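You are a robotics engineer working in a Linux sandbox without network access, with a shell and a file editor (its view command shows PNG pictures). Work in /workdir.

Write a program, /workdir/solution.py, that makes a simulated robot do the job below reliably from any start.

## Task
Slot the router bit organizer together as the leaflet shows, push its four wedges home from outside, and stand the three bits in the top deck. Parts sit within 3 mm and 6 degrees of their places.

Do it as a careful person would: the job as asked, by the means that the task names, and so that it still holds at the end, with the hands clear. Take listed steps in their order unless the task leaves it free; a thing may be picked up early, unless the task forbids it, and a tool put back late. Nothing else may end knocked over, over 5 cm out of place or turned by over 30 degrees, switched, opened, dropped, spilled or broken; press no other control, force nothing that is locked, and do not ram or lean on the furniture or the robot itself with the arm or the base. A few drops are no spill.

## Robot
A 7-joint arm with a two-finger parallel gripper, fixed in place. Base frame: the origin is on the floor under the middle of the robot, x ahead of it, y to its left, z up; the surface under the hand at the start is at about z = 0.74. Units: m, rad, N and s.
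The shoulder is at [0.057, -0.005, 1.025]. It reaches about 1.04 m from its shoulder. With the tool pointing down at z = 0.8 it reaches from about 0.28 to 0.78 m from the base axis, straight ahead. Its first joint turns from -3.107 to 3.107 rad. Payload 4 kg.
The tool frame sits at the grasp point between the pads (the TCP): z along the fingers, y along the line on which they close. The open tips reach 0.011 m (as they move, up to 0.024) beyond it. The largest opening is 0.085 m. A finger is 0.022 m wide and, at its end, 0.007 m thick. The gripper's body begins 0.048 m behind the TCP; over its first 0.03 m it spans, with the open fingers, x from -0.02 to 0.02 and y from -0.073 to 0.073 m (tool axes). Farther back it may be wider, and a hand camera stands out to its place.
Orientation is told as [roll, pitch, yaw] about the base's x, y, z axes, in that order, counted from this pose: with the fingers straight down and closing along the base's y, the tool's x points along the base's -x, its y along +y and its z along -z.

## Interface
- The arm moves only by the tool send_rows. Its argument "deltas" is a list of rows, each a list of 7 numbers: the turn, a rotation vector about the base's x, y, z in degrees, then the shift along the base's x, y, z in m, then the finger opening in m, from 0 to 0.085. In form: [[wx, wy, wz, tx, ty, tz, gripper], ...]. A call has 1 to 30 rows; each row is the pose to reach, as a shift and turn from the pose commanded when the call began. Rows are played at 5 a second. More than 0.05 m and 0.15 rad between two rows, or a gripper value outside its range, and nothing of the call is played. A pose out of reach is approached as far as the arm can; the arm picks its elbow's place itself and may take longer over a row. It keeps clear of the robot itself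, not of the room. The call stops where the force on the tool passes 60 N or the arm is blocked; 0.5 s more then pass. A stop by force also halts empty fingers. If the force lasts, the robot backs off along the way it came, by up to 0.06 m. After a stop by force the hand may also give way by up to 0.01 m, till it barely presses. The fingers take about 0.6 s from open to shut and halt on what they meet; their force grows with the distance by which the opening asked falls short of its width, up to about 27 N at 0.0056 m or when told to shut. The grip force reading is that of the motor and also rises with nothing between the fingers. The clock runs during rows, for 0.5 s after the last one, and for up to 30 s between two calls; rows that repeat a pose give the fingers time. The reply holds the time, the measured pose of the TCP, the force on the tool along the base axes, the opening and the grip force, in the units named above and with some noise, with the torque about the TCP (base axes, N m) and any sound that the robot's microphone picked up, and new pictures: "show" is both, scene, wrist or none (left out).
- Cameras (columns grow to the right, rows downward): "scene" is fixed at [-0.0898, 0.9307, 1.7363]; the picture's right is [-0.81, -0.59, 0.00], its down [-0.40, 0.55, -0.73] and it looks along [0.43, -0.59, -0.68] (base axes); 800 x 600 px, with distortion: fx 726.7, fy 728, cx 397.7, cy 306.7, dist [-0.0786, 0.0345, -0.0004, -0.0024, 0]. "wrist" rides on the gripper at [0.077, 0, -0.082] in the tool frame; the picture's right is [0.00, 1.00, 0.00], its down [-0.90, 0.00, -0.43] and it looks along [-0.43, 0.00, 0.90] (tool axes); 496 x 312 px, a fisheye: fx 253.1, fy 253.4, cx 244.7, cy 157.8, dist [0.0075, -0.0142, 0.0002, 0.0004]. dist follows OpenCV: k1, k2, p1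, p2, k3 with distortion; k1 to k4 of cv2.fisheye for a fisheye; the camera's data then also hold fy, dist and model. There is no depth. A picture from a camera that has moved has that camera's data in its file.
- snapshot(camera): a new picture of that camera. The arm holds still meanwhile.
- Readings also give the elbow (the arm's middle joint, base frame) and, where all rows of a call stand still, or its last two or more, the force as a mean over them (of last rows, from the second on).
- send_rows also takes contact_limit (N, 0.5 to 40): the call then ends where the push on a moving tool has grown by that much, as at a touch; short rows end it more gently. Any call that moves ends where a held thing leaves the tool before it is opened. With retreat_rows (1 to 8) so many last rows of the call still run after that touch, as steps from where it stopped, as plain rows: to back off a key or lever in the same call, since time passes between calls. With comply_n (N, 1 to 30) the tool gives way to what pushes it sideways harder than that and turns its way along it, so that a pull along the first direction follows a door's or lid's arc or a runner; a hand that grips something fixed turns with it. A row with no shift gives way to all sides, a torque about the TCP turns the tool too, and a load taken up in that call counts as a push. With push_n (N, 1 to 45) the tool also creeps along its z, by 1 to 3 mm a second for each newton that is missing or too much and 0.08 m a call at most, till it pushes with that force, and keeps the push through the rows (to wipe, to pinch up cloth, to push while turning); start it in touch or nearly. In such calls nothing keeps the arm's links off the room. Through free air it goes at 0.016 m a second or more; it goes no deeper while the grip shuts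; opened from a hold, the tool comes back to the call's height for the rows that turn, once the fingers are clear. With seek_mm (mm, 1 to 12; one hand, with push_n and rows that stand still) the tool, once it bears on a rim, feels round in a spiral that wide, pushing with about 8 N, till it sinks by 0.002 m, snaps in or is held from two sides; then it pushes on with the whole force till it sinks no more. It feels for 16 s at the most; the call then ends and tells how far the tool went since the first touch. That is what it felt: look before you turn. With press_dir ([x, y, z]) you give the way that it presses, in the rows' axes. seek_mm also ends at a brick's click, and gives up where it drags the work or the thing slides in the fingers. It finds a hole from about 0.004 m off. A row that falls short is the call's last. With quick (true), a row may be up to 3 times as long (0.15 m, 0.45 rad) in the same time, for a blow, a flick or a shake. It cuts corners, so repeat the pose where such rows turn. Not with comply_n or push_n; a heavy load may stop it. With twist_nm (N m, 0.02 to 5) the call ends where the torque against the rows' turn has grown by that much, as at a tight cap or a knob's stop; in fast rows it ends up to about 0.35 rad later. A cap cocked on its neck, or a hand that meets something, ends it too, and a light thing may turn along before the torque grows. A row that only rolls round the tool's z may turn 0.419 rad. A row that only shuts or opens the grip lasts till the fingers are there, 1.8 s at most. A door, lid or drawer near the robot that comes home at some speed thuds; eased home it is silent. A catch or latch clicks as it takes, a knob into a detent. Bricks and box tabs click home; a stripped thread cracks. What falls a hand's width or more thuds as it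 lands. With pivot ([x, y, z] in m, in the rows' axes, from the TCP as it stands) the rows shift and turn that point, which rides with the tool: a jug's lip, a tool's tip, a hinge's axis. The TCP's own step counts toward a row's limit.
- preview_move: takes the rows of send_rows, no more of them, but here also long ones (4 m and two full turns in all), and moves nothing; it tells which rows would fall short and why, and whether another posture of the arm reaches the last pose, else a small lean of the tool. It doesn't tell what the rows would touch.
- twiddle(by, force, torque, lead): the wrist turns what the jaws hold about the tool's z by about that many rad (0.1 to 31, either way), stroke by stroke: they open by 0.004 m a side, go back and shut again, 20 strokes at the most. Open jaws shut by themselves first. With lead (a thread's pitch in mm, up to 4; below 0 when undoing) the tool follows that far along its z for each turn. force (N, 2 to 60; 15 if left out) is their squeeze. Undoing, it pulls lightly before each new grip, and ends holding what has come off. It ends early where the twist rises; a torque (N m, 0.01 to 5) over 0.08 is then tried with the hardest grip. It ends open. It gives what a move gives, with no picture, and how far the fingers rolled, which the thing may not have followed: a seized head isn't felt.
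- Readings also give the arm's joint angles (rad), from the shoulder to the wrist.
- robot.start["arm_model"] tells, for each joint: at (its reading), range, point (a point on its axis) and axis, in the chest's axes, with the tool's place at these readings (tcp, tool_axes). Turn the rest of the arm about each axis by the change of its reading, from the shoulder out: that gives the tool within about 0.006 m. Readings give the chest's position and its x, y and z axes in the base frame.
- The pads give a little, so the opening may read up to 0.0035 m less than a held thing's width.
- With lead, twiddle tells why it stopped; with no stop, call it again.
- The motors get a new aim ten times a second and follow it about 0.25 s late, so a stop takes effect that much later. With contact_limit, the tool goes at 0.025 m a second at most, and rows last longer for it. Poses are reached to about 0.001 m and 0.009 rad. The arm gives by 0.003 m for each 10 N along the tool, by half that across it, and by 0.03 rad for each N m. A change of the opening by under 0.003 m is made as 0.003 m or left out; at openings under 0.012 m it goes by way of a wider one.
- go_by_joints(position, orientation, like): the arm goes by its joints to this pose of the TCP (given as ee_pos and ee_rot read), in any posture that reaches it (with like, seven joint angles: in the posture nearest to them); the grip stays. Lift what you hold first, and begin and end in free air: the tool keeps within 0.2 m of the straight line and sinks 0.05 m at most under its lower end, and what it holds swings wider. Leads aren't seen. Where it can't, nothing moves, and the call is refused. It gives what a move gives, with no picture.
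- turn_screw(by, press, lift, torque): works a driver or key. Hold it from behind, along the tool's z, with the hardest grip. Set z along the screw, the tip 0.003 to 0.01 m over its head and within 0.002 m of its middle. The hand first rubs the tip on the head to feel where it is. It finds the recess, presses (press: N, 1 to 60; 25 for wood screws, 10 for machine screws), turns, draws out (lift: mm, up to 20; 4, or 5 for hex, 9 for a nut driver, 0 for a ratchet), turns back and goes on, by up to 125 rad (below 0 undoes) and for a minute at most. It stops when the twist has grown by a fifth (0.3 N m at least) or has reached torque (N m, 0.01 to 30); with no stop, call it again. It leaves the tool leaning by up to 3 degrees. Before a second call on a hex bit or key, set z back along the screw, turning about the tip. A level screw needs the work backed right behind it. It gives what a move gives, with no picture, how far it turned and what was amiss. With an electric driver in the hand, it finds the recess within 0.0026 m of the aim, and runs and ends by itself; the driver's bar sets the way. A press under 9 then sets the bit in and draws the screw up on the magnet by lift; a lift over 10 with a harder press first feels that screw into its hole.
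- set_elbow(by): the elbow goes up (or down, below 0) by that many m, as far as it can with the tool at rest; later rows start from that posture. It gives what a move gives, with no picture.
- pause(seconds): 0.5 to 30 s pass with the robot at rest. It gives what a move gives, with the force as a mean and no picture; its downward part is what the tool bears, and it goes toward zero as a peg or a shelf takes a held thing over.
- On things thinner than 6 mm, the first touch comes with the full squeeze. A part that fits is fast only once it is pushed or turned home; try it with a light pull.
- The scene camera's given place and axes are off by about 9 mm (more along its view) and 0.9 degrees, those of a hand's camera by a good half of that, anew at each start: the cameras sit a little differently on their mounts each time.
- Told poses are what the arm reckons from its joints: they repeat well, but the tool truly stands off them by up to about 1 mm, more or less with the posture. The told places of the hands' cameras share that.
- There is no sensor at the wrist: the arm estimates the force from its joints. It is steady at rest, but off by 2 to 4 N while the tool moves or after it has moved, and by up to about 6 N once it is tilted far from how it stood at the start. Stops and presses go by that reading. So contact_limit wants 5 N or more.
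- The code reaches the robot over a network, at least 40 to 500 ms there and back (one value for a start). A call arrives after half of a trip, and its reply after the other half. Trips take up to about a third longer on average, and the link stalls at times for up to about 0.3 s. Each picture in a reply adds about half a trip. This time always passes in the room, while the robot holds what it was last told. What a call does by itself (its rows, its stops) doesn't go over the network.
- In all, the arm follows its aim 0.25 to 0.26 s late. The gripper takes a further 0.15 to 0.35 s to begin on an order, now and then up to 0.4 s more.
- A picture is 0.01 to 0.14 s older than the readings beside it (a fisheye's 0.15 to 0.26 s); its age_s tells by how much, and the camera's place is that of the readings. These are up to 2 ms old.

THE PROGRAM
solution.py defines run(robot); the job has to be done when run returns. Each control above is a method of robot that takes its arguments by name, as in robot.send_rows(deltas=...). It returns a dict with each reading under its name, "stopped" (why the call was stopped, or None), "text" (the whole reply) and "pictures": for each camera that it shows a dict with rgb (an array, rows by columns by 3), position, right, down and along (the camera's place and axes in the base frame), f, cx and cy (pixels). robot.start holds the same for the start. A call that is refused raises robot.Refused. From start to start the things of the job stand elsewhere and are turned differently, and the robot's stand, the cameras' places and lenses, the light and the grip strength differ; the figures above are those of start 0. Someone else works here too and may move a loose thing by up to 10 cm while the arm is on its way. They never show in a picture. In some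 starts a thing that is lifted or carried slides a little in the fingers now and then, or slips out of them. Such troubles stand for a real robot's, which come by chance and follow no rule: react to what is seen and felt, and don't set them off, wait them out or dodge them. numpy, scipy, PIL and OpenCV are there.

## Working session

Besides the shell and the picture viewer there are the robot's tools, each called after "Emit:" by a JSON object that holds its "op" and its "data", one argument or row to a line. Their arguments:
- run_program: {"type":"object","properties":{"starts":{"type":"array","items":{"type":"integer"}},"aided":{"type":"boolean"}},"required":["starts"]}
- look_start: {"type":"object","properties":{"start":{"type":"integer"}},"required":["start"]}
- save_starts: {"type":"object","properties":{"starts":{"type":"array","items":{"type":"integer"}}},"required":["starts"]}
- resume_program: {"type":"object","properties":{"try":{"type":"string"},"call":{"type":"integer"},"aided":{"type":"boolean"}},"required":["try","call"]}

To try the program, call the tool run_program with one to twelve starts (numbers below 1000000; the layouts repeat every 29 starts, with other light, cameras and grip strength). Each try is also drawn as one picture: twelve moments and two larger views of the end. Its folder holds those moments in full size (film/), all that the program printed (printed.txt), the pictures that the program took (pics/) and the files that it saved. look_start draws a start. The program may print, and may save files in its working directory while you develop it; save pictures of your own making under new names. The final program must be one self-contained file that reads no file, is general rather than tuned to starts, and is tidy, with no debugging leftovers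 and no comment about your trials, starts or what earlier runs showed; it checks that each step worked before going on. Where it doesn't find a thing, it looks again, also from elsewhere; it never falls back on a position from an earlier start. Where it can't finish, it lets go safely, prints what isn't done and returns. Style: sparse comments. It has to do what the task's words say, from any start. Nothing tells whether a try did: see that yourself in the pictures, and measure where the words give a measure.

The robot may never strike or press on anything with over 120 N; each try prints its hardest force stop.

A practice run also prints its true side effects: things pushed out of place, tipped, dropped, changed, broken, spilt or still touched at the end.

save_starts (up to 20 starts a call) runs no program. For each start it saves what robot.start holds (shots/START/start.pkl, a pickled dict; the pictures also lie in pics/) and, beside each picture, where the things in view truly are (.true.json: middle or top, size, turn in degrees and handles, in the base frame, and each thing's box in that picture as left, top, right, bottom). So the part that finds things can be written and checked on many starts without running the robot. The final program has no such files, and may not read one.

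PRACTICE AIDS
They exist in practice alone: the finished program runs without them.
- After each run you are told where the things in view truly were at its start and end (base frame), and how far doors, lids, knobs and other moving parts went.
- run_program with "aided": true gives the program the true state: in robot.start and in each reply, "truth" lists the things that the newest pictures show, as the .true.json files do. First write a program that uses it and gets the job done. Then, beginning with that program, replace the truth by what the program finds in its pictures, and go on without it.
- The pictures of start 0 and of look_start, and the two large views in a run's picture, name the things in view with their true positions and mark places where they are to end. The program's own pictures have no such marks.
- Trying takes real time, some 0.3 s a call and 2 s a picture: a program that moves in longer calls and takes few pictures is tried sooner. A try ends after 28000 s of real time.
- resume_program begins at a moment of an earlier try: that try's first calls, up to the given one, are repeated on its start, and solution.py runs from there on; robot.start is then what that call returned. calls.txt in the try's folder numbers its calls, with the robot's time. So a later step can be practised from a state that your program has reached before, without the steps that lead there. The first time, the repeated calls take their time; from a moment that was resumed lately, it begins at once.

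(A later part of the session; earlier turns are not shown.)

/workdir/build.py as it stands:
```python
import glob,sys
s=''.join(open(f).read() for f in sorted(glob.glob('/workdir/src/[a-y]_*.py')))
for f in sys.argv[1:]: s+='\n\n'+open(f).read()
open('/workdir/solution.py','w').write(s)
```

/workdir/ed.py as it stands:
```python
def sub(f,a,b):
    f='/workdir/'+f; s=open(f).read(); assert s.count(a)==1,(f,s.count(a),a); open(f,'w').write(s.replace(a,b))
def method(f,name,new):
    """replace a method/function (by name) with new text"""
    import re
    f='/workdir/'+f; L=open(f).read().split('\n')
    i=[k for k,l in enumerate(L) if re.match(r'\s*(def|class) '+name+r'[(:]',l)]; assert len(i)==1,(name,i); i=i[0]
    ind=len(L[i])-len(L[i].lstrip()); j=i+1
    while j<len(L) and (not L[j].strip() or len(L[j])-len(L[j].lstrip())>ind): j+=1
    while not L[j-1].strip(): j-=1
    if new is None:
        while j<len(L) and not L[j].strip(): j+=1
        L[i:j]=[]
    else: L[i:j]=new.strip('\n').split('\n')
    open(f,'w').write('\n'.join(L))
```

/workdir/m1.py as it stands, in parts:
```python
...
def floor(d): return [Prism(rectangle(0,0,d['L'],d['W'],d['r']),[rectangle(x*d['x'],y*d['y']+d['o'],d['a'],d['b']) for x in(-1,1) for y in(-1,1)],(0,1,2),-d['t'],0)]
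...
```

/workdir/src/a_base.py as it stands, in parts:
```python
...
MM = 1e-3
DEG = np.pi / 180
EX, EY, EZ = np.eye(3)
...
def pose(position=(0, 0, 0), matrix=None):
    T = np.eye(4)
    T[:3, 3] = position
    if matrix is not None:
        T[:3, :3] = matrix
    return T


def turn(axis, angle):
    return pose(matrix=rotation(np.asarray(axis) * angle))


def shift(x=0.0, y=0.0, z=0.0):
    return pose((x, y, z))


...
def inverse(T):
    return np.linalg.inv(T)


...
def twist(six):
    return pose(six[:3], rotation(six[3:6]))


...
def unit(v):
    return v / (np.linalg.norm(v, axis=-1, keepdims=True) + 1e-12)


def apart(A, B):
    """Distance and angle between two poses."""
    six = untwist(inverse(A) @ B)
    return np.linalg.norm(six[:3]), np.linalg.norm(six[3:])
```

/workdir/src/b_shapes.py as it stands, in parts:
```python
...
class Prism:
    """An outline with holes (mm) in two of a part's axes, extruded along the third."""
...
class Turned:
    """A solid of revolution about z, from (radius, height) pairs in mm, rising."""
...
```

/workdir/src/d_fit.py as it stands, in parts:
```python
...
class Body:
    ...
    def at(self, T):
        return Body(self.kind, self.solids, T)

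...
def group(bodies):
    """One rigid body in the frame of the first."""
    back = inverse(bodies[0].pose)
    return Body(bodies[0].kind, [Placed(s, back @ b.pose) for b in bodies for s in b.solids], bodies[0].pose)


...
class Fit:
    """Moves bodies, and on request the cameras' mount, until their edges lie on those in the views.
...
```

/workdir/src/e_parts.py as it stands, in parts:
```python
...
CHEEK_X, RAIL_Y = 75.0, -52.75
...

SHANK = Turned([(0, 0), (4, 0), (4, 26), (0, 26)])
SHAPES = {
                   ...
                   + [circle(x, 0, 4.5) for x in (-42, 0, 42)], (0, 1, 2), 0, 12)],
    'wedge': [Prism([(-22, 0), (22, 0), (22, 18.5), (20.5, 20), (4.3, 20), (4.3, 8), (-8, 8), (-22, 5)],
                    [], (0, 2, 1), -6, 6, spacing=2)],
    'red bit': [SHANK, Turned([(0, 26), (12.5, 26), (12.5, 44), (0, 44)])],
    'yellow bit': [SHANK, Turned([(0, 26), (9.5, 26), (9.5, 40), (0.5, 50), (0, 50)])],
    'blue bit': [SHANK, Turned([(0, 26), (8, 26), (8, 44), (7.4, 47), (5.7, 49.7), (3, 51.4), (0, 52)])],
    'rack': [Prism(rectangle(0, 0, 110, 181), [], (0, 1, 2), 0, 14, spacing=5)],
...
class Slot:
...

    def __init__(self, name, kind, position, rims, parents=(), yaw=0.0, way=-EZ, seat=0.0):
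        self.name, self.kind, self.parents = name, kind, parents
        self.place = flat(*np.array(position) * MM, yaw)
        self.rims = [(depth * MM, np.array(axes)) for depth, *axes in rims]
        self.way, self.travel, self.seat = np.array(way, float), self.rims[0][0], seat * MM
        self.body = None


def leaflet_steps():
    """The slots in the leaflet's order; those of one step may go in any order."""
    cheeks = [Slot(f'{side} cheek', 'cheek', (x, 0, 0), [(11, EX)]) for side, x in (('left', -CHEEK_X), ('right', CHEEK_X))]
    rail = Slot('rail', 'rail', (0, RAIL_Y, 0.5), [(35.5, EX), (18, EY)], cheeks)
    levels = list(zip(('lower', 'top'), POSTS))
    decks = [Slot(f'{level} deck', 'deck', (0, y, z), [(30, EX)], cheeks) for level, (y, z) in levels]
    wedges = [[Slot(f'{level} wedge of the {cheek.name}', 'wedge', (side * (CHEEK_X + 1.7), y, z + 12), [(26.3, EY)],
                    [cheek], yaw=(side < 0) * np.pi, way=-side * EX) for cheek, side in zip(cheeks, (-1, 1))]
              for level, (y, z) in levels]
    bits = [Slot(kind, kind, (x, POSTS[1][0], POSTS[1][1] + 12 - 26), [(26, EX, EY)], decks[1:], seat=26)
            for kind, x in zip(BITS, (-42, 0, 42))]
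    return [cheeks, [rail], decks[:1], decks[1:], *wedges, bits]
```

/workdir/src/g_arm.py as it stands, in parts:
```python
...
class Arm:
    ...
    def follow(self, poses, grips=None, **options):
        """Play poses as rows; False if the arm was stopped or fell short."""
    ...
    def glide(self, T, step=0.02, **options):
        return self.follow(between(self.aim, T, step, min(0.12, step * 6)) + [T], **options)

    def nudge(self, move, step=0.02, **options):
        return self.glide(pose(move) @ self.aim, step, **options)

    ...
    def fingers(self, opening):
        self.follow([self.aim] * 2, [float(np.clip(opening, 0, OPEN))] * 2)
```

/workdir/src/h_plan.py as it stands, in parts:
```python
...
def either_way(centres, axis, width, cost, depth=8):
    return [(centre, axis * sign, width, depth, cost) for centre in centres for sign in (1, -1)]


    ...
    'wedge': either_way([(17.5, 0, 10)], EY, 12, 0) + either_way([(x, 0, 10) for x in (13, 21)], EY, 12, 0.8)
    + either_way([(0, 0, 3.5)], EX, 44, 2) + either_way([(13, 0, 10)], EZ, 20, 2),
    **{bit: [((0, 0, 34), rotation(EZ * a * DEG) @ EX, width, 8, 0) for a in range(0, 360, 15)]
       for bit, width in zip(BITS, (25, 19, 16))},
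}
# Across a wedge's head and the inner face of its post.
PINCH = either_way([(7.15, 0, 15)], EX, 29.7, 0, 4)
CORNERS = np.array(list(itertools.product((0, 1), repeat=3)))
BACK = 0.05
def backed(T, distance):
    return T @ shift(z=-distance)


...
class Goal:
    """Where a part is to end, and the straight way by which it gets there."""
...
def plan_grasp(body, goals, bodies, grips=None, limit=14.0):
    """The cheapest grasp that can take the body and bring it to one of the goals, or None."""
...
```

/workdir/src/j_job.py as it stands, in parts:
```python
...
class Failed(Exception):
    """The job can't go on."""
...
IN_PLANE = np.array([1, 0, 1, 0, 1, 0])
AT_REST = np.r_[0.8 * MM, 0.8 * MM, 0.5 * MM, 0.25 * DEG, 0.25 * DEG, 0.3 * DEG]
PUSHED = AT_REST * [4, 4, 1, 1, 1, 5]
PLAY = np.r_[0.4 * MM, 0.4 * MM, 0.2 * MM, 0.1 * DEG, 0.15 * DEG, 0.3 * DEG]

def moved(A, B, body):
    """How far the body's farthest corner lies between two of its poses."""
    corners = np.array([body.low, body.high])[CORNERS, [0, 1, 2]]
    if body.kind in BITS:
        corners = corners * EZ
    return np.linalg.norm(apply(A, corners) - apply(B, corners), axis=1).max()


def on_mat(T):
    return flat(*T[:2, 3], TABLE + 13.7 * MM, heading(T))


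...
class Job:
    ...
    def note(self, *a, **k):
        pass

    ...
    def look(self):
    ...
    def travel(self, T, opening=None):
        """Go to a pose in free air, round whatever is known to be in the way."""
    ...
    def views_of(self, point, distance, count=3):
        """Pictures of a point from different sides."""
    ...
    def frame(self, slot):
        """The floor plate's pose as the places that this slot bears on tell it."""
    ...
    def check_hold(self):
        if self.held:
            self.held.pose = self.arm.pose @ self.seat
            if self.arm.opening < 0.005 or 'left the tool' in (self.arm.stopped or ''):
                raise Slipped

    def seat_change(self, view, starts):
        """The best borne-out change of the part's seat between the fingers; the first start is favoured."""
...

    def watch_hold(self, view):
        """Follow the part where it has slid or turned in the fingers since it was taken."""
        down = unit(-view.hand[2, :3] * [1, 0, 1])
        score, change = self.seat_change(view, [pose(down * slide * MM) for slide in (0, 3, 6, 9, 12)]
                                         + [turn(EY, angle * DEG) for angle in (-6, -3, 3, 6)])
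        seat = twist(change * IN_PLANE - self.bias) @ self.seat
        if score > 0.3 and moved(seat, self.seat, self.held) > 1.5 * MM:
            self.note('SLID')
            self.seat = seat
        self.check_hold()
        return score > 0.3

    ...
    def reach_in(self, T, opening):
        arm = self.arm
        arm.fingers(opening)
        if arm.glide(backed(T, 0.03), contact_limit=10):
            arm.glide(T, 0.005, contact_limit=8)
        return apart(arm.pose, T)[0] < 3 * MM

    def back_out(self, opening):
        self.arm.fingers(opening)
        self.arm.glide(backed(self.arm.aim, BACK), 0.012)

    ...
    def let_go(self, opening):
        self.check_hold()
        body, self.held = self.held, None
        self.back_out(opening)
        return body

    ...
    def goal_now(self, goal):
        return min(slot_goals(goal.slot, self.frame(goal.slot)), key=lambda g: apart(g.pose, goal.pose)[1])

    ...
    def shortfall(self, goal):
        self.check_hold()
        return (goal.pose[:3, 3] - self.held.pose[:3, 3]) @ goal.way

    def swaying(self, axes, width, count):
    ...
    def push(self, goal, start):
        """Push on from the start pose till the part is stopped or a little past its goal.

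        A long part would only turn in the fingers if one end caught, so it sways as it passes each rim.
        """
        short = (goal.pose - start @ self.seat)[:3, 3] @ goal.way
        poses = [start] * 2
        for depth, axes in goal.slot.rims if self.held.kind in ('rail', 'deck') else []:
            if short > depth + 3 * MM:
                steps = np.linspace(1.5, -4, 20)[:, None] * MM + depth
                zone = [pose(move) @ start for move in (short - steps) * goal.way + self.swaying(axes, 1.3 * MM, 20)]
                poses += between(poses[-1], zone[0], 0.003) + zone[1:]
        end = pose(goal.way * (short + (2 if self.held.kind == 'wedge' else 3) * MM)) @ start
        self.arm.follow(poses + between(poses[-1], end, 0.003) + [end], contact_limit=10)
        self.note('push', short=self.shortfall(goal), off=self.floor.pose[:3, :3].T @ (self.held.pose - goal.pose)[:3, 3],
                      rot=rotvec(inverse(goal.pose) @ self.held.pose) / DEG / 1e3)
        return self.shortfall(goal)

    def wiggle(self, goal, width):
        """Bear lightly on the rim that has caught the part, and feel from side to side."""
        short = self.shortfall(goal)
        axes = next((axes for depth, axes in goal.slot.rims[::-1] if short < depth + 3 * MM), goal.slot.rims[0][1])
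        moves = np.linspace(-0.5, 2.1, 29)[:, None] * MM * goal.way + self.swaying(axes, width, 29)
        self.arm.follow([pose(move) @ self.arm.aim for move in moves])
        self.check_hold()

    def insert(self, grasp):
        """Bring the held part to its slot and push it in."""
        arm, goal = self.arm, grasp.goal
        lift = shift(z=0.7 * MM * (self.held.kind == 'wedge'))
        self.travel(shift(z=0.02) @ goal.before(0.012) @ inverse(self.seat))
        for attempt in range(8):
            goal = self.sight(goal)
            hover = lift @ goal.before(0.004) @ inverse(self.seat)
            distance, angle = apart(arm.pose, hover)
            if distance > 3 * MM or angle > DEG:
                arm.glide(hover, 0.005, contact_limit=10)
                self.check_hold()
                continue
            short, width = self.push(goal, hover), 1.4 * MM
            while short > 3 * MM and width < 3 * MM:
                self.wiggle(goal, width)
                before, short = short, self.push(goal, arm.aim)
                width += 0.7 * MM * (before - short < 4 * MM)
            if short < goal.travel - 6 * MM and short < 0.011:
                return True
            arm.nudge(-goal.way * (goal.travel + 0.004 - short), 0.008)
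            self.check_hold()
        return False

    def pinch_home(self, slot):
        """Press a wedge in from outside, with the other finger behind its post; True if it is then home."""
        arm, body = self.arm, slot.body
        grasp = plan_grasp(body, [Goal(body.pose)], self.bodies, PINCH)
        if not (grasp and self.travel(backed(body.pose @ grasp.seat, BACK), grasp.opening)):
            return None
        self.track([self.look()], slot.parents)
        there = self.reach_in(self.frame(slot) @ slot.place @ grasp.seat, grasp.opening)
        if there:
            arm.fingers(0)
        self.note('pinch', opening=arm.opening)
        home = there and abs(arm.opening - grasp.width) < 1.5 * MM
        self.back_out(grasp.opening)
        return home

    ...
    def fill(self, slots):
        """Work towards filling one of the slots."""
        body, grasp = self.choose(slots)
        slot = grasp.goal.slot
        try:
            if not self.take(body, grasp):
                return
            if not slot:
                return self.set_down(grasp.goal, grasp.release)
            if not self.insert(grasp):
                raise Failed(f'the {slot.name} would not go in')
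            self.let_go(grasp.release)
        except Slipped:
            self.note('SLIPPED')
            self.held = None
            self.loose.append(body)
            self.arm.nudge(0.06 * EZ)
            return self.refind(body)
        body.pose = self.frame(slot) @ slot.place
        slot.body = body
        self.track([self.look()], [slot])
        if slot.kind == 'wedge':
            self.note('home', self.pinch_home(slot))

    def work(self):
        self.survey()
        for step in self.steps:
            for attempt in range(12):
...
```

View /workdir/v/a.jpg

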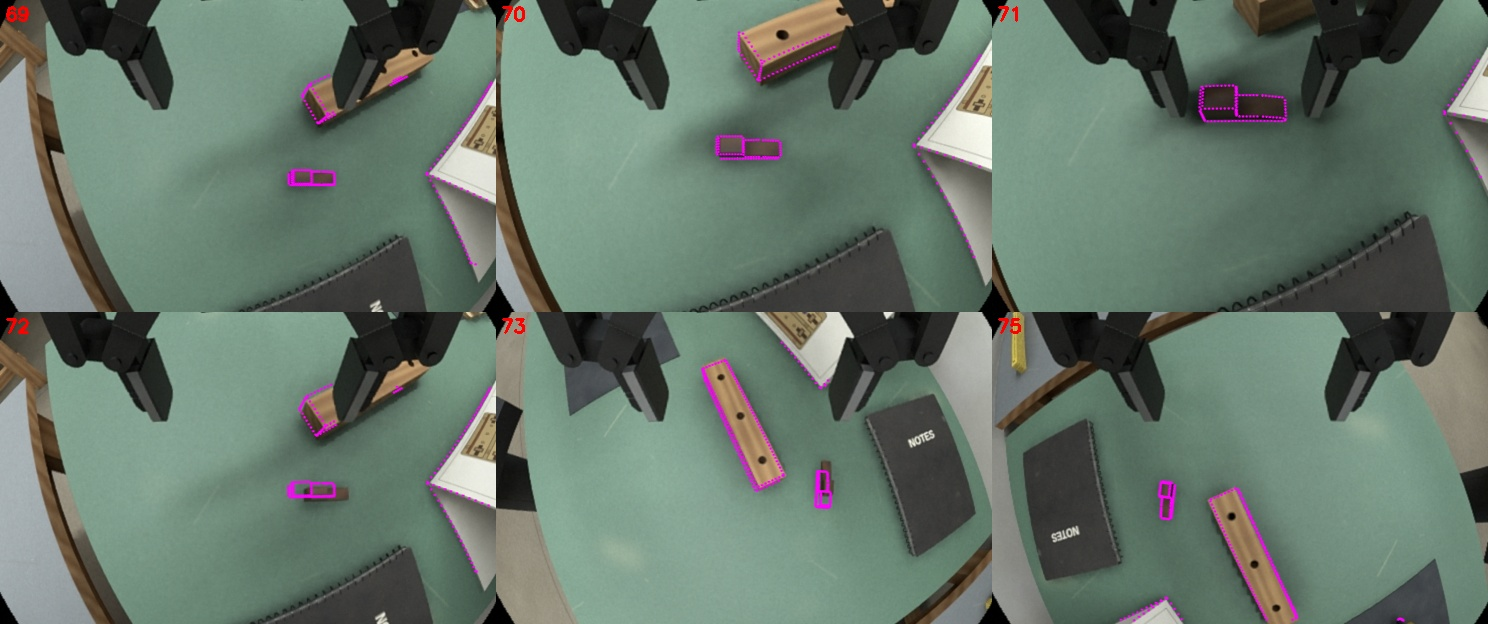

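```bash
cd /workdir; cat > e1.py <<'E'
from ed import *
f='src/e_parts.py'
sub(f,"SHANK = Turned([(0, 0), (4, 0), (4, 26), (0, 26)])","SHANK = Turned([(0, 0), (4, 0), (4, 28), (0, 28)])")
sub(f,"""[Prism([(-22, 0), (22, 0), (22, 18.5), (20.5, 20), (4.3, 20), (4.3, 8), (-8, 8), (-22, 5)],
                    [], (0, 2, 1), -6, 6, spacing=2)],""","""[Prism([(-21.6, 0), (21.6, 0), (21.6, 20), (4.3, 20), (4.3, 8.8), (-8, 8.7), (-21.6, 5.8)],
                    [], (0, 2, 1), -5.8, 5.8, spacing=2)],""")
sub(f,"Turned([(0, 26), (12.5, 26), (12.5, 44), (0, 44)])","Turned([(0, 27.8), (12.5, 27.8), (12.5, 44), (0, 44)])")
sub(f,"Turned([(0, 26), (9.5, 26), (9.5, 40), (0.5, 50), (0, 50)])","Turned([(0, 27.5), (9.4, 27.5), (9.4, 40.4), (1, 50), (0, 50)])")
sub(f,"Turned([(0, 26), (8, 26), (8, 44), (7.4, 47), (5.7, 49.7), (3, 51.4), (0, 52)])","Turned([(0, 27.5), (7.9, 27.5), (7.9, 44), (7.3, 46.8), (5.6, 49.4), (3, 51), (0, 51.6)])")
sub(f,"(side * (CHEEK_X + 1.7), y, z + 12), [(26.3, EY)],","(side * (CHEEK_X + 2), y, z + 12), [(26, EY)],")
sub(f,"POSTS[1][1] + 12 - 26), [(26, EX, EY)], decks[1:], seat=26)","POSTS[1][1] + 12 - 28), [(28, EX, EY)], decks[1:], seat=28)")
f='src/h_plan.py'
sub(f,"+ either_way([(0, 0, 3.5)], EX, 44, 2) + either_way([(13, 0, 10)], EZ, 20, 2),","+ either_way([(13, 0, 14)], EX, 18, 2, 3.5) + either_way([(13, 0, 10)], EZ, 20, 2),")
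sub(f,"[((0, 0, 34), rotation","[((0, 0, 35), rotation")
sub(f,"""# Across a wedge's head and the inner face of its post.
PINCH = either_way([(7.15, 0, 15)], EX, 29.7, 0, 4)
""","")
f='src/j_job.py'
sub(f,"""PLAY = np.r_[""","""# From a wedge's end to the inner face of its post, once it is home; and how far out the fingers leave it.
PINCHED, STARTED = 0.030, 0.013
PLAY = np.r_[""")
method(f,'watch_hold','''
    def watch_hold(self, view, pushed=False):
        """Follow the part where it has slid in the fingers, or turned in them under a push."""
        down = unit(-view.hand[2, :3] * [1, 0, 1])
        starts = [pose(down * slide * MM) for slide in (0, 3, 6, 9, 12)]
        if pushed and self.held.radius > 0.05:
            starts += [turn(EY, angle * DEG) for angle in (-6, -3, 3, 6)]
        score, change = self.seat_change(view, starts)
        seat = twist(change * IN_PLANE - self.bias) @ self.seat
        if score > 0.3 and moved(seat, self.seat, self.held) > 1.5 * MM:
            self.note('SLID')
            self.seat = seat
        self.check_hold()
        return score > 0.3
''')
method(f,'track','''
    def track(self, views, focus=(), reach=0.0):
        """Refit the organizer as a whole, up to reach from where it was, then the parts in focus within their play."""
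        others = self.loose + self.scenery + ([self.held] if self.held else [])
        offsets = np.arange(-reach, reach + MM, 0.01)
        starts = [(self.floor.pose, AT_REST, (2.5, 1.5), 0)]
        starts += [(shift(x, y) @ self.floor.pose, PUSHED, (8, 5, 3, 1.5), 0.08) for x in offsets for y in offsets]
        whole, trials = group(self.built), []
        for start, spreads, reaches, doubt in starts:
            trial = whole.at(start)
            fit = Fit([trial], [spreads], views, others, reaches=reaches, anchors=[on_mat(start)])
            trials.append((fit.weakest[0].max() - doubt, trial.pose))
        score, T = max(trials, key=lambda pair: pair[0])
        self.note('trk', s=np.array([trials[0][0], max(t[0] for t in trials[1:])]) / 1e3)
        if score < (0.55 if reach else 0.4):
            return False
        change = T @ inverse(self.floor.pose)
        for body in self.built:
            body.pose = change @ body.pose
        if focus:
            Fit([slot.body for slot in focus], [PLAY] * len(focus), views, others + self.built, reaches=(2.5, 1.5),
                anchors=[self.frame(slot) @ slot.place for slot in focus])
        return True

    def relocate(self):
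        """Find the organizer again after it has been shifted."""
        if self.track(self.views_of(self.floor.middle, 0.3, 2), reach=0.02):
            return
        raise Failed('the organizer was lost from sight')
''')
method(f,'sight','''
    def sight(self, goal, pushed):
        """Look at the held part and its slot; False if the slot isn't where it was."""
        view = self.look()
        self.watch_hold(view, pushed)
        return self.track([view], goal.slot.parents)
''')
sub(f,"""        end = pose(goal.way * (short + (2 if self.held.kind == 'wedge' else 3) * MM)) @ start
""","""        end = pose(goal.way * (short + 3 * MM - goal.slot.left)) @ start
""")
sub(f,"return (goal.pose[:3, 3] - self.held.pose[:3, 3]) @ goal.way\n","return (goal.pose[:3, 3] - self.held.pose[:3, 3]) @ goal.way\n")
method(f,'insert','''
    def insert(self, grasp):
        """Bring the held part to its slot and push it in."""
        arm, goal, pushed = self.arm, grasp.goal, False
        left, lift = goal.slot.left, shift(z=0.7 * MM * (self.held.kind == 'wedge'))
        self.travel(shift(z=0.02) @ goal.before(0.012) @ inverse(self.seat))
        for attempt in range(9):
            if not self.sight(goal, pushed):
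                self.relocate()
                goal = self.goal_now(goal)
                self.travel(shift(z=0.02) @ goal.before(0.012) @ inverse(self.seat))
                continue
            goal = self.goal_now(goal)
            hover = lift @ goal.before(0.004) @ inverse(self.seat)
            distance, angle = apart(arm.pose, hover)
            if distance > 3 * MM or angle > DEG:
                arm.glide(hover, 0.005, contact_limit=10)
                self.check_hold()
                continue
            short, width, pushed = self.push(goal, hover), 1.4 * MM, True
            while short > left + 3 * MM and width < 3 * MM:
                self.wiggle(goal, width)
                before, short = short, self.push(goal, arm.aim)
                width += 0.7 * MM * (before - short < 4 * MM)
            if short < min(goal.travel - 6 * MM, left + 0.011):
                return True
            arm.nudge(-goal.way * (goal.travel + 0.004 - short), 0.008)
            self.check_hold()
        return False
''')
method(f,'pinch_home','''
    def pinch_home(self, slot, short):
        """Push a wedge in from outside, with the other finger behind its post; how far short it then is."""
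        arm, width = self.arm, PINCHED + short
        slot.body.pose = self.frame(slot) @ slot.place @ shift(short)
        grips = either_way([(22 - width / 2 / MM, 0, 15)], EX, width / MM, 0, 4)
        grasp = plan_grasp(slot.body, [Goal(slot.body.pose)], self.bodies, grips, 20)
        if not (grasp and self.travel(backed(slot.body.pose @ grasp.seat, BACK), grasp.opening)):
            return short
        self.track([self.look()], slot.parents)
        home = self.frame(slot) @ slot.place
        if self.reach_in(home @ shift(short) @ grasp.seat, grasp.opening):
            gaps = np.repeat(np.linspace(short, 0, int(short / 0.004) + 1), 2)
            arm.follow([home @ shift((short + gap) / 2) @ grasp.seat for gap in gaps], gaps + PINCHED + 3 * MM)
            arm.glide(home @ shift(short / 2) @ grasp.seat)
            arm.fingers(0)
            short = arm.opening - PINCHED
        self.note('pinch', opening=arm.opening)
        self.back_out(PINCHED + max(short, 0) + 0.012)
        slot.body.pose = home @ shift(short)
        return short
''')
sub(f,"""            self.let_go(grasp.release)
""","""            short = self.shortfall(self.goal_now(grasp.goal))
            self.let_go(grasp.release)
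""")
sub(f,"""        self.track([self.look()], [slot])
        if slot.kind == 'wedge':
            self.note('home', self.pinch_home(slot))
""","""        if slot.kind == 'wedge':
            for attempt in range(3):
                short = self.pinch_home(slot, short) if short > 1.5 * MM else short
            self.note('home', abs(short) < 1.5 * MM)
        self.track([self.look()], [slot])
""")
sub(f,"""PINCHED, STARTED = 0.030, 0.013
""","""PINCHED = 0.030
""")
sub(f,"once it is home; and how far out the fingers leave it.","once it is home.")
f='src/e_parts.py'
sub(f,"way=-EZ, seat=0.0):","way=-EZ, seat=0.0, left=0.0):")
sub(f,"        self.body = None\n","        self.left, self.body = left * MM, None\n")
sub(f,"way=-side * EX)","way=-side * EX, left=15)")
E
python e1.py && python build.py hook.py && python -c "import solution"
```

```text
(no output)
```

Emit:
{"op": "run_program", "data": {
  "starts": [0,3,4,6,7,11,12,14,15,16,17,25],
  "aided": true
}}

```text
start 0: the program ran to its end; ended at 784 s after 440 calls; force stops 0; side effects: none; picture: runs/013_start0/film.png
truly, at the start (base frame, m): organizer floor middle [0.528, 0.263, 0.748], turned 9.0 degrees; stepped cheek middle [0.541, 0.395, 0.798], turned -90.0 degrees; stepped cheek middle [0.541, 0.455, 0.798], turned -90.0 degrees; notched rail middle [0.5, 0.547, 0.758], turned -32.0 degrees; drilled deck middle [0.41, -0.22, 0.746], turned -90.0 degrees; locking wedge middle [0.653, 0.003, 0.751], turned -178.0 degrees; locking wedge middle [0.586, -0.276, 0.75], turned 43.0 degrees; drilled deck middle [0.49, -0.161, 0.746], turned -81.0 degrees; locking wedge middle [0.678, 0.124, 0.75], turned -113.0 degrees; locking wedge middle [0.575, -0.138, 0.75], turned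 117.0 degrees; red router bit middle [0.668, -0.323, 0.762], turned 22.0 degrees; yellow router bit middle [0.813, -0.158, 0.765], turned 155.0 degrees; blue router bit middle [0.423, -0.024, 0.766], turned -157.0 degrees; leaflet middle [0.831, 0.168, 0.873], turned -86.0 degrees
truly, at the end (base frame, m): organizer floor middle [0.528, 0.262, 0.748], turned 9.0 degrees; stepped cheek middle [0.454, 0.247, 0.798], turned 9.0 degrees; stepped cheek middle [0.603, 0.27, 0.798], turned 9.0 degrees; notched rail middle [0.536, 0.21, 0.772], turned -171.0 degrees; drilled deck middle [0.523, 0.293, 0.83], turned 9.0 degrees; locking wedge middle [0.447, 0.281, 0.846], turned -171.0 degrees; locking wedge middle [0.609, 0.247, 0.812], turned 9.0 degrees; drilled deck middle [0.533, 0.234, 0.796], turned 9.0 degrees; locking wedge middle [0.6, 0.305, 0.846], turned 9.0 degrees; locking wedge middle [0.456, 0.222, 0.812], turned -171.0 degrees; red router bit middle [0.483, 0.286, 0.83], turned 136.0 degrees; yellow router bit middle [0.524, 0.293, 0.833], turned -172.0 degrees; blue router bit middle [0.565, 0.299, 0.834], turned -125.0 degrees; leaflet middle [0.831, 0.168, 0.873], turned -86.0 degrees

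start 3: the program ran to its end; ended at 609 s after 303 calls; force stops 0; side effects: none; picture: runs/013_start3/film.png
truly, at the start (base frame, m): organizer floor middle [0.506, 0.112, 0.748], turned -166.0 degrees; stepped cheek middle [0.441, 0.295, 0.798], turned -90.0 degrees; stepped cheek middle [0.441, 0.355, 0.798], turned -90.0 degrees; notched rail middle [0.471, 0.509, 0.758], turned 148.0 degrees; drilled deck middle [0.311, -0.181, 0.746], turned 98.0 degrees; locking wedge middle [0.482, -0.162, 0.75], turned -32.0 degrees; locking wedge middle [0.635, -0.276, 0.75], turned 23.0 degrees; drilled deck middle [0.39, -0.25, 0.746], turned -91.0 degrees; locking wedge middle [0.463, -0.101, 0.752], turned 65.0 degrees; locking wedge middle [0.465, -0.336, 0.75], turned -49.0 degrees; red router bit middle [0.416, -0.081, 0.764], turned 27.0 degrees; yellow router bit middle [0.611, -0.02, 0.765], turned -75.0 degrees; blue router bit middle [0.654, -0.316, 0.766], turned -100.0 degrees
truly, at the end (base frame, m): organizer floor middle [0.506, 0.112, 0.748], turned -166.0 degrees; stepped cheek middle [0.578, 0.133, 0.798], turned -166.0 degrees; stepped cheek middle [0.432, 0.097, 0.798], turned -166.0 degrees; notched rail middle [0.493, 0.162, 0.772], turned -166.0 degrees; drilled deck middle [0.514, 0.081, 0.83], turned -166.0 degrees; locking wedge middle [0.589, 0.1, 0.846], turned 14.0 degrees; locking wedge middle [0.439, 0.062, 0.846], turned -166.0 degrees; drilled deck middle [0.499, 0.139, 0.796], turned 14.0 degrees; locking wedge middle [0.424, 0.12, 0.812], turned -166.0 degrees; locking wedge middle [0.576, 0.158, 0.812], turned 14.0 degrees; red router bit middle [0.554, 0.092, 0.83], turned 58.0 degrees; yellow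 router bit middle [0.514, 0.081, 0.833], turned -59.0 degrees; blue router bit middle [0.473, 0.071, 0.834], turned -62.0 degrees; leaflet middle [0.786, 0.02, 0.873], turned -96.0 degrees

start 4: the program ran to its end; ended at 607 s after 320 calls; force stops 0; side effects: none; picture: runs/013_start4/film.png
truly, at the start (base frame, m): organizer floor middle [0.252, 0.462, 0.748], turned -96.0 degrees; stepped cheek middle [0.139, 0.627, 0.798], turned -45.0 degrees; stepped cheek middle [0.097, 0.669, 0.798], turned -45.0 degrees; notched rail middle [0.005, 0.767, 0.758], turned -28.0 degrees; drilled deck middle [0.419, 0.129, 0.746], turned -49.0 degrees; locking wedge middle [0.277, 0.237, 0.75], turned -44.0 degrees; locking wedge middle [0.41, 0.28, 0.75], turned -81.0 degrees; drilled deck middle [0.507, 0.16, 0.746], turned -47.0 degrees; locking wedge middle [0.468, 0.394, 0.752], turned 23.0 degrees; locking wedge middle [0.492, 0.323, 0.75], turned 162.0 degrees; red router bit middle [0.614, 0.244, 0.762], turned 63.0 degrees; yellow router bit middle [0.608, 0.452, 0.765], turned 176.0 degrees; blue router bit middle [0.317, 0.279, 0.766], turned 173.0 degrees
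truly, at the end (base frame, m): organizer floor middle [0.251, 0.463, 0.748], turned -97.0 degrees; stepped cheek middle [0.239, 0.389, 0.798], turned -97.0 degrees; stepped cheek middle [0.257, 0.538, 0.798], turned -97.0 degrees; notched rail middle [0.199, 0.469, 0.772], turned 83.0 degrees; drilled deck middle [0.283, 0.46, 0.83], turned 83.0 degrees; locking wedge middle [0.292, 0.536, 0.846], turned 83.0 degrees; locking wedge middle [0.274, 0.383, 0.846], turned -97.0 degrees; drilled deck middle [0.224, 0.466, 0.796], turned 83.0 degrees; locking wedge middle [0.233, 0.544, 0.812], turned 83.0 degrees; locking wedge middle [0.215, 0.389, 0.812], turned -97.0 degrees; red router bit middle [0.288, 0.502, 0.83], turned 103.0 degrees; yellow router bit middle [0.283, 0.46, 0.833], turned -161.0 degrees; blue router bit middle [0.278, 0.418, 0.834], turned -174.0 degrees; leaflet middle [0.426, 0.733, 0.873], turned -45.0 degrees

start 6: the program ran to its end; ended at 625 s after 329 calls; force stops 0; side effects: none; picture: runs/013_start6/film.png
truly, at the start (base frame, m): organizer floor middle [0.289, 0.418, 0.748], turned 173.0 degrees; stepped cheek middle [0.174, 0.521, 0.798], turned -45.0 degrees; stepped cheek middle [0.132, 0.563, 0.798], turned -45.0 degrees; notched rail middle [0.061, 0.681, 0.758], turned -103.0 degrees; drilled deck middle [0.382, 0.096, 0.746], turned -50.0 degrees; locking wedge middle [0.399, 0.23, 0.752], turned 6.0 degrees; locking wedge middle [0.425, 0.287, 0.752], turned -13.0 degrees; drilled deck middle [0.682, 0.015, 0.746], turned -25.0 degrees; locking wedge middle [0.727, 0.286, 0.75], turned 131.0 degrees; locking wedge middle [0.467, 0.18, 0.75], turned 86.0 degrees; red router bit middle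 [0.762, 0.345, 0.762], turned 144.0 degrees; yellow router bit middle [0.556, 0.253, 0.765], turned 73.0 degrees; blue router bit middle [0.578, 0.339, 0.766], turned -130.0 degrees
truly, at the end (base frame, m): organizer floor middle [0.288, 0.418, 0.748], turned 172.0 degrees; stepped cheek middle [0.214, 0.425, 0.798], turned -8.0 degrees; stepped cheek middle [0.362, 0.405, 0.798], turned -8.0 degrees; notched rail middle [0.281, 0.366, 0.772], turned -8.0 degrees; drilled deck middle [0.293, 0.449, 0.83], turned -8.0 degrees; locking wedge middle [0.37, 0.439, 0.846], turned -8.0 degrees; locking wedge middle [0.362, 0.38, 0.812], turned -8.0 degrees; drilled deck middle [0.285, 0.39, 0.796], turned -8.0 degrees; locking wedge middle [0.216, 0.46, 0.846], turned 172.0 degrees; locking wedge middle [0.208, 0.401, 0.812], turned 172.0 degrees; red router bit middle [0.251, 0.455, 0.83], turned 135.0 degrees; yellow router bit middle [0.293, 0.45, 0.833], turned 114.0 degrees; blue router bit middle [0.335, 0.444, 0.834], turned -103.0 degrees; leaflet middle [0.459, 0.625, 0.873], turned -40.0 degrees

start 7: the program ran to its end; ended at 670 s after 356 calls; force stops 0; side effects: bits wedge0 on the floor; picture: runs/013_start7/film.png
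truly, at the start (base frame, m): organizer floor middle [0.271, 0.497, 0.748], turned -135.0 degrees; stepped cheek middle [0.174, 0.591, 0.798], turned -45.0 degrees; stepped cheek middle [0.132, 0.634, 0.798], turned -45.0 degrees; notched rail middle [0.05, 0.687, 0.758], turned -96.0 degrees; drilled deck middle [0.521, 0.094, 0.746], turned 144.0 degrees; locking wedge middle [0.445, 0.42, 0.752], turned -45.0 degrees; locking wedge middle [0.78, 0.26, 0.75], turned -75.0 degrees; drilled deck middle [0.612, 0.183, 0.746], turned -65.0 degrees; locking wedge middle [0.412, 0.245, 0.751], turned 38.0 degrees; locking wedge middle [0.55, 0.465, 0.75], turned -26.0 degrees; red router bit middle [0.391, 0.374, 0.764], turned 30.0 degrees; yellow router bit middle [0.422, 0.34, 0.767], turned -134.0 degrees; blue router bit middle [0.304, 0.352, 0.768], turned 153.0 degrees
truly, at the end (base frame, m): organizer floor middle [0.269, 0.493, 0.748], turned -136.0 degrees; stepped cheek middle [0.218, 0.438, 0.798], turned 44.0 degrees; stepped cheek middle [0.325, 0.543, 0.798], turned 44.0 degrees; notched rail middle [0.306, 0.455, 0.772], turned -136.0 degrees; drilled deck middle [0.289, 0.473, 0.796], turned -136.0 degrees; locking wedge middle [0.303, 0.569, 0.846], turned 44.0 degrees; drilled deck middle [0.248, 0.515, 0.83], turned 44.0 degrees; locking wedge middle [0.344, 0.527, 0.812], turned 44.0 degrees; locking wedge middle [0.193, 0.46, 0.846], turned -135.0 degrees; red router bit middle [0.218, 0.486, 0.83], turned 58.0 degrees; yellow router bit middle [0.248, 0.515, 0.833], turned -103.0 degrees; blue router bit middle [0.279, 0.545, 0.834], turned 163.0 degrees; leaflet middle [0.633, 0.598, 0.873], turned -38.0 degrees

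start 11: the program ran to its end; ended at 167 s after 78 calls; force stops 0; side effects: none; picture: runs/013_start11/film.png
truly, at the start (base frame, m): organizer floor middle [0.499, 0.072, 0.748], turned 113.0 degrees; stepped cheek middle [0.492, 0.345, 0.798], turned -90.0 degrees; stepped cheek middle [0.492, 0.405, 0.798], turned -90.0 degrees; notched rail middle [0.456, 0.499, 0.758], turned 168.0 degrees; drilled deck middle [0.348, -0.32, 0.746], turned 100.0 degrees; locking wedge middle [0.568, -0.112, 0.75], turned -131.0 degrees; locking wedge middle [0.567, -0.401, 0.75], turned 1.0 degrees; drilled deck middle [0.441, -0.187, 0.746], turned -98.0 degrees; locking wedge middle [0.335, 0.088, 0.75], turned -84.0 degrees; locking wedge middle [0.797, -0.178, 0.75], turned -14.0 degrees; red router bit middle [0.512, -0.361, 0.762], turned 10.0 degrees; yellow router bit middle [0.512, -0.228, 0.765], turned 116.0 degrees; blue router bit middle [0.522, -0.119, 0.766], turned -128.0 degrees
truly, at the end (base frame, m): organizer floor middle [0.499, 0.072, 0.748], turned 113.0 degrees; stepped cheek middle [0.465, 0.14, 0.799], turned -67.0 degrees; stepped cheek middle [0.667, 0.275, 0.746], turned -66.0 degrees; notched rail middle [0.456, 0.499, 0.758], turned 168.0 degrees; drilled deck middle [0.348, -0.32, 0.746], turned 100.0 degrees; locking wedge middle [0.568, -0.112, 0.75], turned -131.0 degrees; locking wedge middle [0.567, -0.401, 0.75], turned 1.0 degrees; drilled deck middle [0.441, -0.187, 0.746], turned -98.0 degrees; locking wedge middle [0.335, 0.088, 0.75], turned -84.0 degrees; locking wedge middle [0.797, -0.178, 0.75], turned -14.0 degrees; red router bit middle [0.512, -0.361, 0.762], turned 10.0 degrees; yellow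 router bit middle [0.512, -0.228, 0.765], turned 116.0 degrees; blue router bit middle [0.522, -0.119, 0.766], turned -128.0 degrees
no grasp for the right cheek

start 12: the program ran to its end; ended at 151 s after 71 calls; force stops 0; side effects: none; picture: runs/013_start12/film.png
truly, at the start (base frame, m): organizer floor middle [0.535, 0.133, 0.748], turned -8.0 degrees; stepped cheek middle [0.491, 0.295, 0.798], turned -90.0 degrees; stepped cheek middle [0.491, 0.355, 0.798], turned -90.0 degrees; notched rail middle [0.417, 0.521, 0.758], turned 168.0 degrees; drilled deck middle [0.539, -0.424, 0.746], turned 104.0 degrees; locking wedge middle [0.339, -0.157, 0.75], turned -66.0 degrees; locking wedge middle [0.474, -0.043, 0.752], turned -171.0 degrees; drilled deck middle [0.411, -0.323, 0.746], turned -95.0 degrees; locking wedge middle [0.47, -0.137, 0.75], turned 78.0 degrees; locking wedge middle [0.506, -0.252, 0.75], turned -33.0 degrees; red router bit middle [0.515, -0.145, 0.762], turned -109.0 degrees; yellow router bit middle [0.571, -0.211, 0.765], turned -148.0 degrees; blue router bit middle [0.64, -0.114, 0.766], turned 161.0 degrees
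truly, at the end (base frame, m): organizer floor middle [0.535, 0.133, 0.748], turned -8.0 degrees; stepped cheek middle [0.493, 0.281, 0.799], turned -90.0 degrees; stepped cheek middle [0.46, 0.141, 0.799], turned -8.0 degrees; notched rail middle [0.417, 0.521, 0.758], turned 168.0 degrees; drilled deck middle [0.539, -0.424, 0.746], turned 104.0 degrees; locking wedge middle [0.339, -0.157, 0.75], turned -66.0 degrees; locking wedge middle [0.474, -0.043, 0.752], turned -171.0 degrees; drilled deck middle [0.411, -0.323, 0.746], turned -95.0 degrees; locking wedge middle [0.47, -0.137, 0.75], turned 78.0 degrees; locking wedge middle [0.506, -0.252, 0.75], turned -33.0 degrees; red router bit middle [0.515, -0.145, 0.762], turned -109.0 degrees; yellow router bit middle [0.571, -0.211, 0.765], turned -148.0 degrees; blue router bit middle [0.64, -0.114, 0.766], turned 161.0 degrees; leaflet middle [0.817, 0.098, 0.873], turned -87.0 degrees
no grasp for the right cheek

start 14: the program ran to its end; ended at 106 s after 50 calls; force stops 0; side effects: bits cheek0 is still touched; picture: runs/013_start14/film.png
truly, at the start (base frame, m): organizer floor middle [0.285, 0.464, 0.748], turned 169.0 degrees; stepped cheek middle [0.174, 0.591, 0.798], turned -45.0 degrees; stepped cheek middle [0.132, 0.634, 0.798], turned -45.0 degrees; notched rail middle [-0.01, 0.658, 0.758], turned 39.0 degrees; drilled deck middle [0.5, 0.078, 0.746], turned 137.0 degrees; locking wedge middle [0.75, 0.202, 0.75], turned -71.0 degrees; locking wedge middle [0.441, 0.341, 0.752], turned 139.0 degrees; drilled deck middle [0.561, 0.199, 0.746], turned -35.0 degrees; locking wedge middle [0.478, 0.389, 0.752], turned 163.0 degrees; locking wedge middle [0.667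, 0.208, 0.75], turned -152.0 degrees; red router bit middle [0.77, 0.277, 0.762], turned -136.0 degrees; yellow router bit middle [0.394, 0.271, 0.767], turned -91.0 degrees; blue router bit middle [0.384, 0.327, 0.768], turned 111.0 degrees
truly, at the end (base frame, m): organizer floor middle [0.285, 0.464, 0.748], turned 169.0 degrees; stepped cheek middle [0.211, 0.475, 0.799], turned -11.0 degrees; stepped cheek middle [0.132, 0.634, 0.798], turned -45.0 degrees; notched rail middle [-0.01, 0.658, 0.758], turned 39.0 degrees; drilled deck middle [0.5, 0.078, 0.746], turned 137.0 degrees; locking wedge middle [0.75, 0.202, 0.75], turned -71.0 degrees; locking wedge middle [0.441, 0.341, 0.752], turned 139.0 degrees; drilled deck middle [0.561, 0.199, 0.746], turned -35.0 degrees; locking wedge middle [0.478, 0.389, 0.752], turned 163.0 degrees; locking wedge middle [0.667, 0.208, 0.75], turned -152.0 degrees; red router bit middle [0.77, 0.277, 0.762], turned -136.0 degrees; yellow router bit middle [0.394, 0.271, 0.767], turned -91.0 degrees; blue router bit middle [0.384, 0.327, 0.768], turned 111.0 degrees; leaflet middle [0.61, 0.611, 0.873], turned -49.0 degrees
the left cheek would not go in

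start 15: the program ran to its end; ended at 873 s after 425 calls; force stops 0; side effects: none; picture: runs/013_start15/film.png
truly, at the start (base frame, m): organizer floor middle [0.365, 0.411, 0.748], turned 164.0 degrees; stepped cheek middle [0.21, 0.485, 0.798], turned -45.0 degrees; stepped cheek middle [0.167, 0.528, 0.798], turned -45.0 degrees; notched rail middle [0.064, 0.691, 0.758], turned -136.0 degrees; drilled deck middle [0.483, 0.016, 0.746], turned -51.0 degrees; locking wedge middle [0.79, 0.064, 0.75], turned 179.0 degrees; locking wedge middle [0.571, 0.318, 0.75], turned -5.0 degrees; drilled deck middle [0.622, 0.114, 0.746], turned -62.0 degrees; locking wedge middle [0.249, 0.246, 0.75], turned 76.0 degrees; locking wedge middle [0.313, 0.222, 0.751], turned 20.0 degrees; red router bit middle [0.768, 0.24, 0.762], turned -71.0 degrees; yellow router bit middle [0.483, 0.237, 0.767], turned 180.0 degrees; blue router bit middle [0.546, 0.159, 0.751], turned 127.0 degrees; leaflet middle [0.625, 0.535, 0.873], turned -37.0 degrees
truly, at the end (base frame, m): organizer floor middle [0.365, 0.41, 0.748], turned 164.0 degrees; stepped cheek middle [0.291, 0.427, 0.798], turned -16.0 degrees; stepped cheek middle [0.436, 0.387, 0.798], turned -16.0 degrees; notched rail middle [0.35, 0.359, 0.772], turned 164.0 degrees; drilled deck middle [0.373, 0.44, 0.83], turned -16.0 degrees; locking wedge middle [0.281, 0.404, 0.812], turned 164.0 degrees; locking wedge middle [0.432, 0.362, 0.812], turned -16.0 degrees; drilled deck middle [0.357, 0.383, 0.796], turned -16.0 degrees; locking wedge middle [0.298, 0.461, 0.846], turned 164.0 degrees; locking wedge middle [0.448, 0.42, 0.846], turned -16.0 degrees; red router bit middle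 [0.333, 0.452, 0.83], turned -75.0 degrees; yellow router bit middle [0.374, 0.44, 0.833], turned -155.0 degrees; blue router bit middle [0.581, 0.071, 0.748], turned 58.0 degrees

start 16: the program ran to its end; ended at 766 s after 364 calls; force stops 0; side effects: none; picture: runs/013_start16/film.png
truly, at the start (base frame, m): organizer floor middle [0.421, -0.009, 0.748], turned -113.0 degrees; stepped cheek middle [0.441, 0.195, 0.798], turned -90.0 degrees; stepped cheek middle [0.441, 0.255, 0.798], turned -90.0 degrees; notched rail middle [0.44, 0.339, 0.758], turned -13.0 degrees; drilled deck middle [0.303, -0.353, 0.746], turned 97.0 degrees; locking wedge middle [0.568, -0.052, 0.75], turned 94.0 degrees; locking wedge middle [0.529, -0.228, 0.75], turned 21.0 degrees; drilled deck middle [0.422, -0.388, 0.746], turned -90.0 degrees; locking wedge middle [0.506, -0.341, 0.75], turned 76.0 degrees; locking wedge middle [0.579, -0.474, 0.75], turned -58.0 degrees; red router bit middle [0.417, -0.183, 0.764], turned -178.0 degrees; yellow router bit middle [0.74, -0.335, 0.765], turned 157.0 degrees; blue router bit middle [0.471, -0.183, 0.768], turned 144.0 degrees; leaflet middle [0.759, -0.023, 0.873], turned -76.0 degrees
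truly, at the end (base frame, m): organizer floor middle [0.421, -0.009, 0.748], turned -113.0 degrees; stepped cheek middle [0.388, -0.077, 0.798], turned -113.0 degrees; stepped cheek middle [0.447, 0.061, 0.798], turned -113.0 degrees; notched rail middle [0.372, 0.011, 0.772], turned -113.0 degrees; drilled deck middle [0.395, 0.002, 0.796], turned 67.0 degrees; locking wedge middle [0.364, -0.07, 0.812], turned -113.0 degrees; locking wedge middle [0.426, 0.073, 0.812], turned 67.0 degrees; drilled deck middle [0.449, -0.022, 0.83], turned -113.0 degrees; locking wedge middle [0.479, 0.05, 0.846], turned 66.0 degrees; locking wedge middle [0.418, -0.093, 0.846], turned -115.0 degrees; red router bit middle [0.465, 0.017, 0.83], turned -158.0 degrees; yellow router bit middle [0.449, -0.021, 0.833], turned -133.0 degrees; blue router bit middle [0.432, -0.061, 0.834], turned 155.0 degrees; leaflet middle [0.759, -0.023, 0.873], turned -76.0 degrees

start 17: the program ran to its end; ended at 712 s after 366 calls; force stops 0; side effects: none; picture: runs/013_start17/film.png
truly, at the start (base frame, m): organizer floor middle [0.343, 0.507, 0.748], turned -47.0 degrees; stepped cheek middle [0.21, 0.627, 0.798], turned -45.0 degrees; stepped cheek middle [0.167, 0.669, 0.798], turned -45.0 degrees; notched rail middle [0.002, 0.722, 0.758], turned -72.0 degrees; drilled deck middle [0.535, 0.105, 0.746], turned -50.0 degrees; locking wedge middle [0.431, 0.576, 0.75], turned -37.0 degrees; locking wedge middle [0.42, 0.36, 0.752], turned 104.0 degrees; drilled deck middle [0.551, 0.208, 0.746], turned -43.0 degrees; locking wedge middle [0.566, 0.292, 0.75], turned 6.0 degrees; locking wedge middle [0.767, 0.421, 0.75], turned 134.0 degrees; red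 router bit middle [0.761, 0.176, 0.762], turned 27.0 degrees; yellow router bit middle [0.808, 0.364, 0.765], turned 38.0 degrees; blue router bit middle [0.677, 0.277, 0.766], turned 65.0 degrees
truly, at the end (base frame, m): organizer floor middle [0.343, 0.506, 0.748], turned -47.0 degrees; stepped cheek middle [0.29, 0.559, 0.798], turned -48.0 degrees; stepped cheek middle [0.391, 0.449, 0.798], turned -47.0 degrees; notched rail middle [0.304, 0.471, 0.772], turned -47.0 degrees; drilled deck middle [0.366, 0.527, 0.83], turned -47.0 degrees; locking wedge middle [0.418, 0.47, 0.846], turned -47.0 degrees; locking wedge middle [0.27, 0.545, 0.812], turned 133.0 degrees; drilled deck middle [0.322, 0.488, 0.796], turned -47.0 degrees; locking wedge middle [0.375, 0.43, 0.812], turned -48.0 degrees; locking wedge middle [0.314, 0.584, 0.846], turned 132.0 degrees; red router bit middle [0.338, 0.559, 0.83], turned 91.0 degrees; yellow router bit middle [0.783, 0.385, 0.75], turned 52.0 degrees; blue router bit middle [0.395, 0.497, 0.834], turned 100.0 degrees; notebook middle [0.969, 0.375, 0.746], turned 39.0 degrees; leaflet middle [0.579, 0.684, 0.873], turned -40.0 degrees
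no grasp for the yellow bit

start 25: the program ran to its end; ended at 698 s after 369 calls; force stops 0; side effects: none; picture: runs/013_start25/film.png
truly, at the start (base frame, m): organizer floor middle [0.285, 0.467, 0.748], turned 48.0 degrees; stepped cheek middle [0.139, 0.627, 0.798], turned -45.0 degrees; stepped cheek middle [0.097, 0.669, 0.798], turned -45.0 degrees; notched rail middle [-0.004, 0.705, 0.758], turned -165.0 degrees; drilled deck middle [0.471, 0.081, 0.746], turned -67.0 degrees; locking wedge middle [0.454, 0.477, 0.751], turned -156.0 degrees; locking wedge middle [0.412, 0.349, 0.752], turned -161.0 degrees; drilled deck middle [0.511, 0.206, 0.746], turned -48.0 degrees; locking wedge middle [0.276, 0.257, 0.75], turned -160.0 degrees; locking wedge middle [0.511, 0.444, 0.75], turned -124.0 degrees; red router bit middle [0.637, 0.431, 0.762], turned 159.0 degrees; yellow router bit middle [0.686, 0.238, 0.765], turned -172.0 degrees; blue router bit middle [0.507, 0.291, 0.766], turned 125.0 degrees
truly, at the end (base frame, m): organizer floor middle [0.285, 0.463, 0.748], turned 49.0 degrees; stepped cheek middle [0.238, 0.404, 0.798], turned 49.0 degrees; stepped cheek middle [0.337, 0.517, 0.798], turned 49.0 degrees; notched rail middle [0.324, 0.428, 0.772], turned 49.0 degrees; drilled deck middle [0.262, 0.483, 0.83], turned 49.0 degrees; locking wedge middle [0.357, 0.503, 0.812], turned 49.0 degrees; locking wedge middle [0.255, 0.386, 0.812], turned -131.0 degrees; drilled deck middle [0.306, 0.445, 0.796], turned 49.0 degrees; locking wedge middle [0.313, 0.542, 0.846], turned 49.0 degrees; locking wedge middle [0.21, 0.424, 0.846], turned -131.0 degrees; red router bit middle [0.233, 0.446, 0.848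], turned -140.0 degrees; yellow router bit middle [0.263, 0.483, 0.833], turned -119.0 degrees; blue router bit middle [0.289, 0.515, 0.834], turned 167.0 degrees
no grasp for the red bit
```

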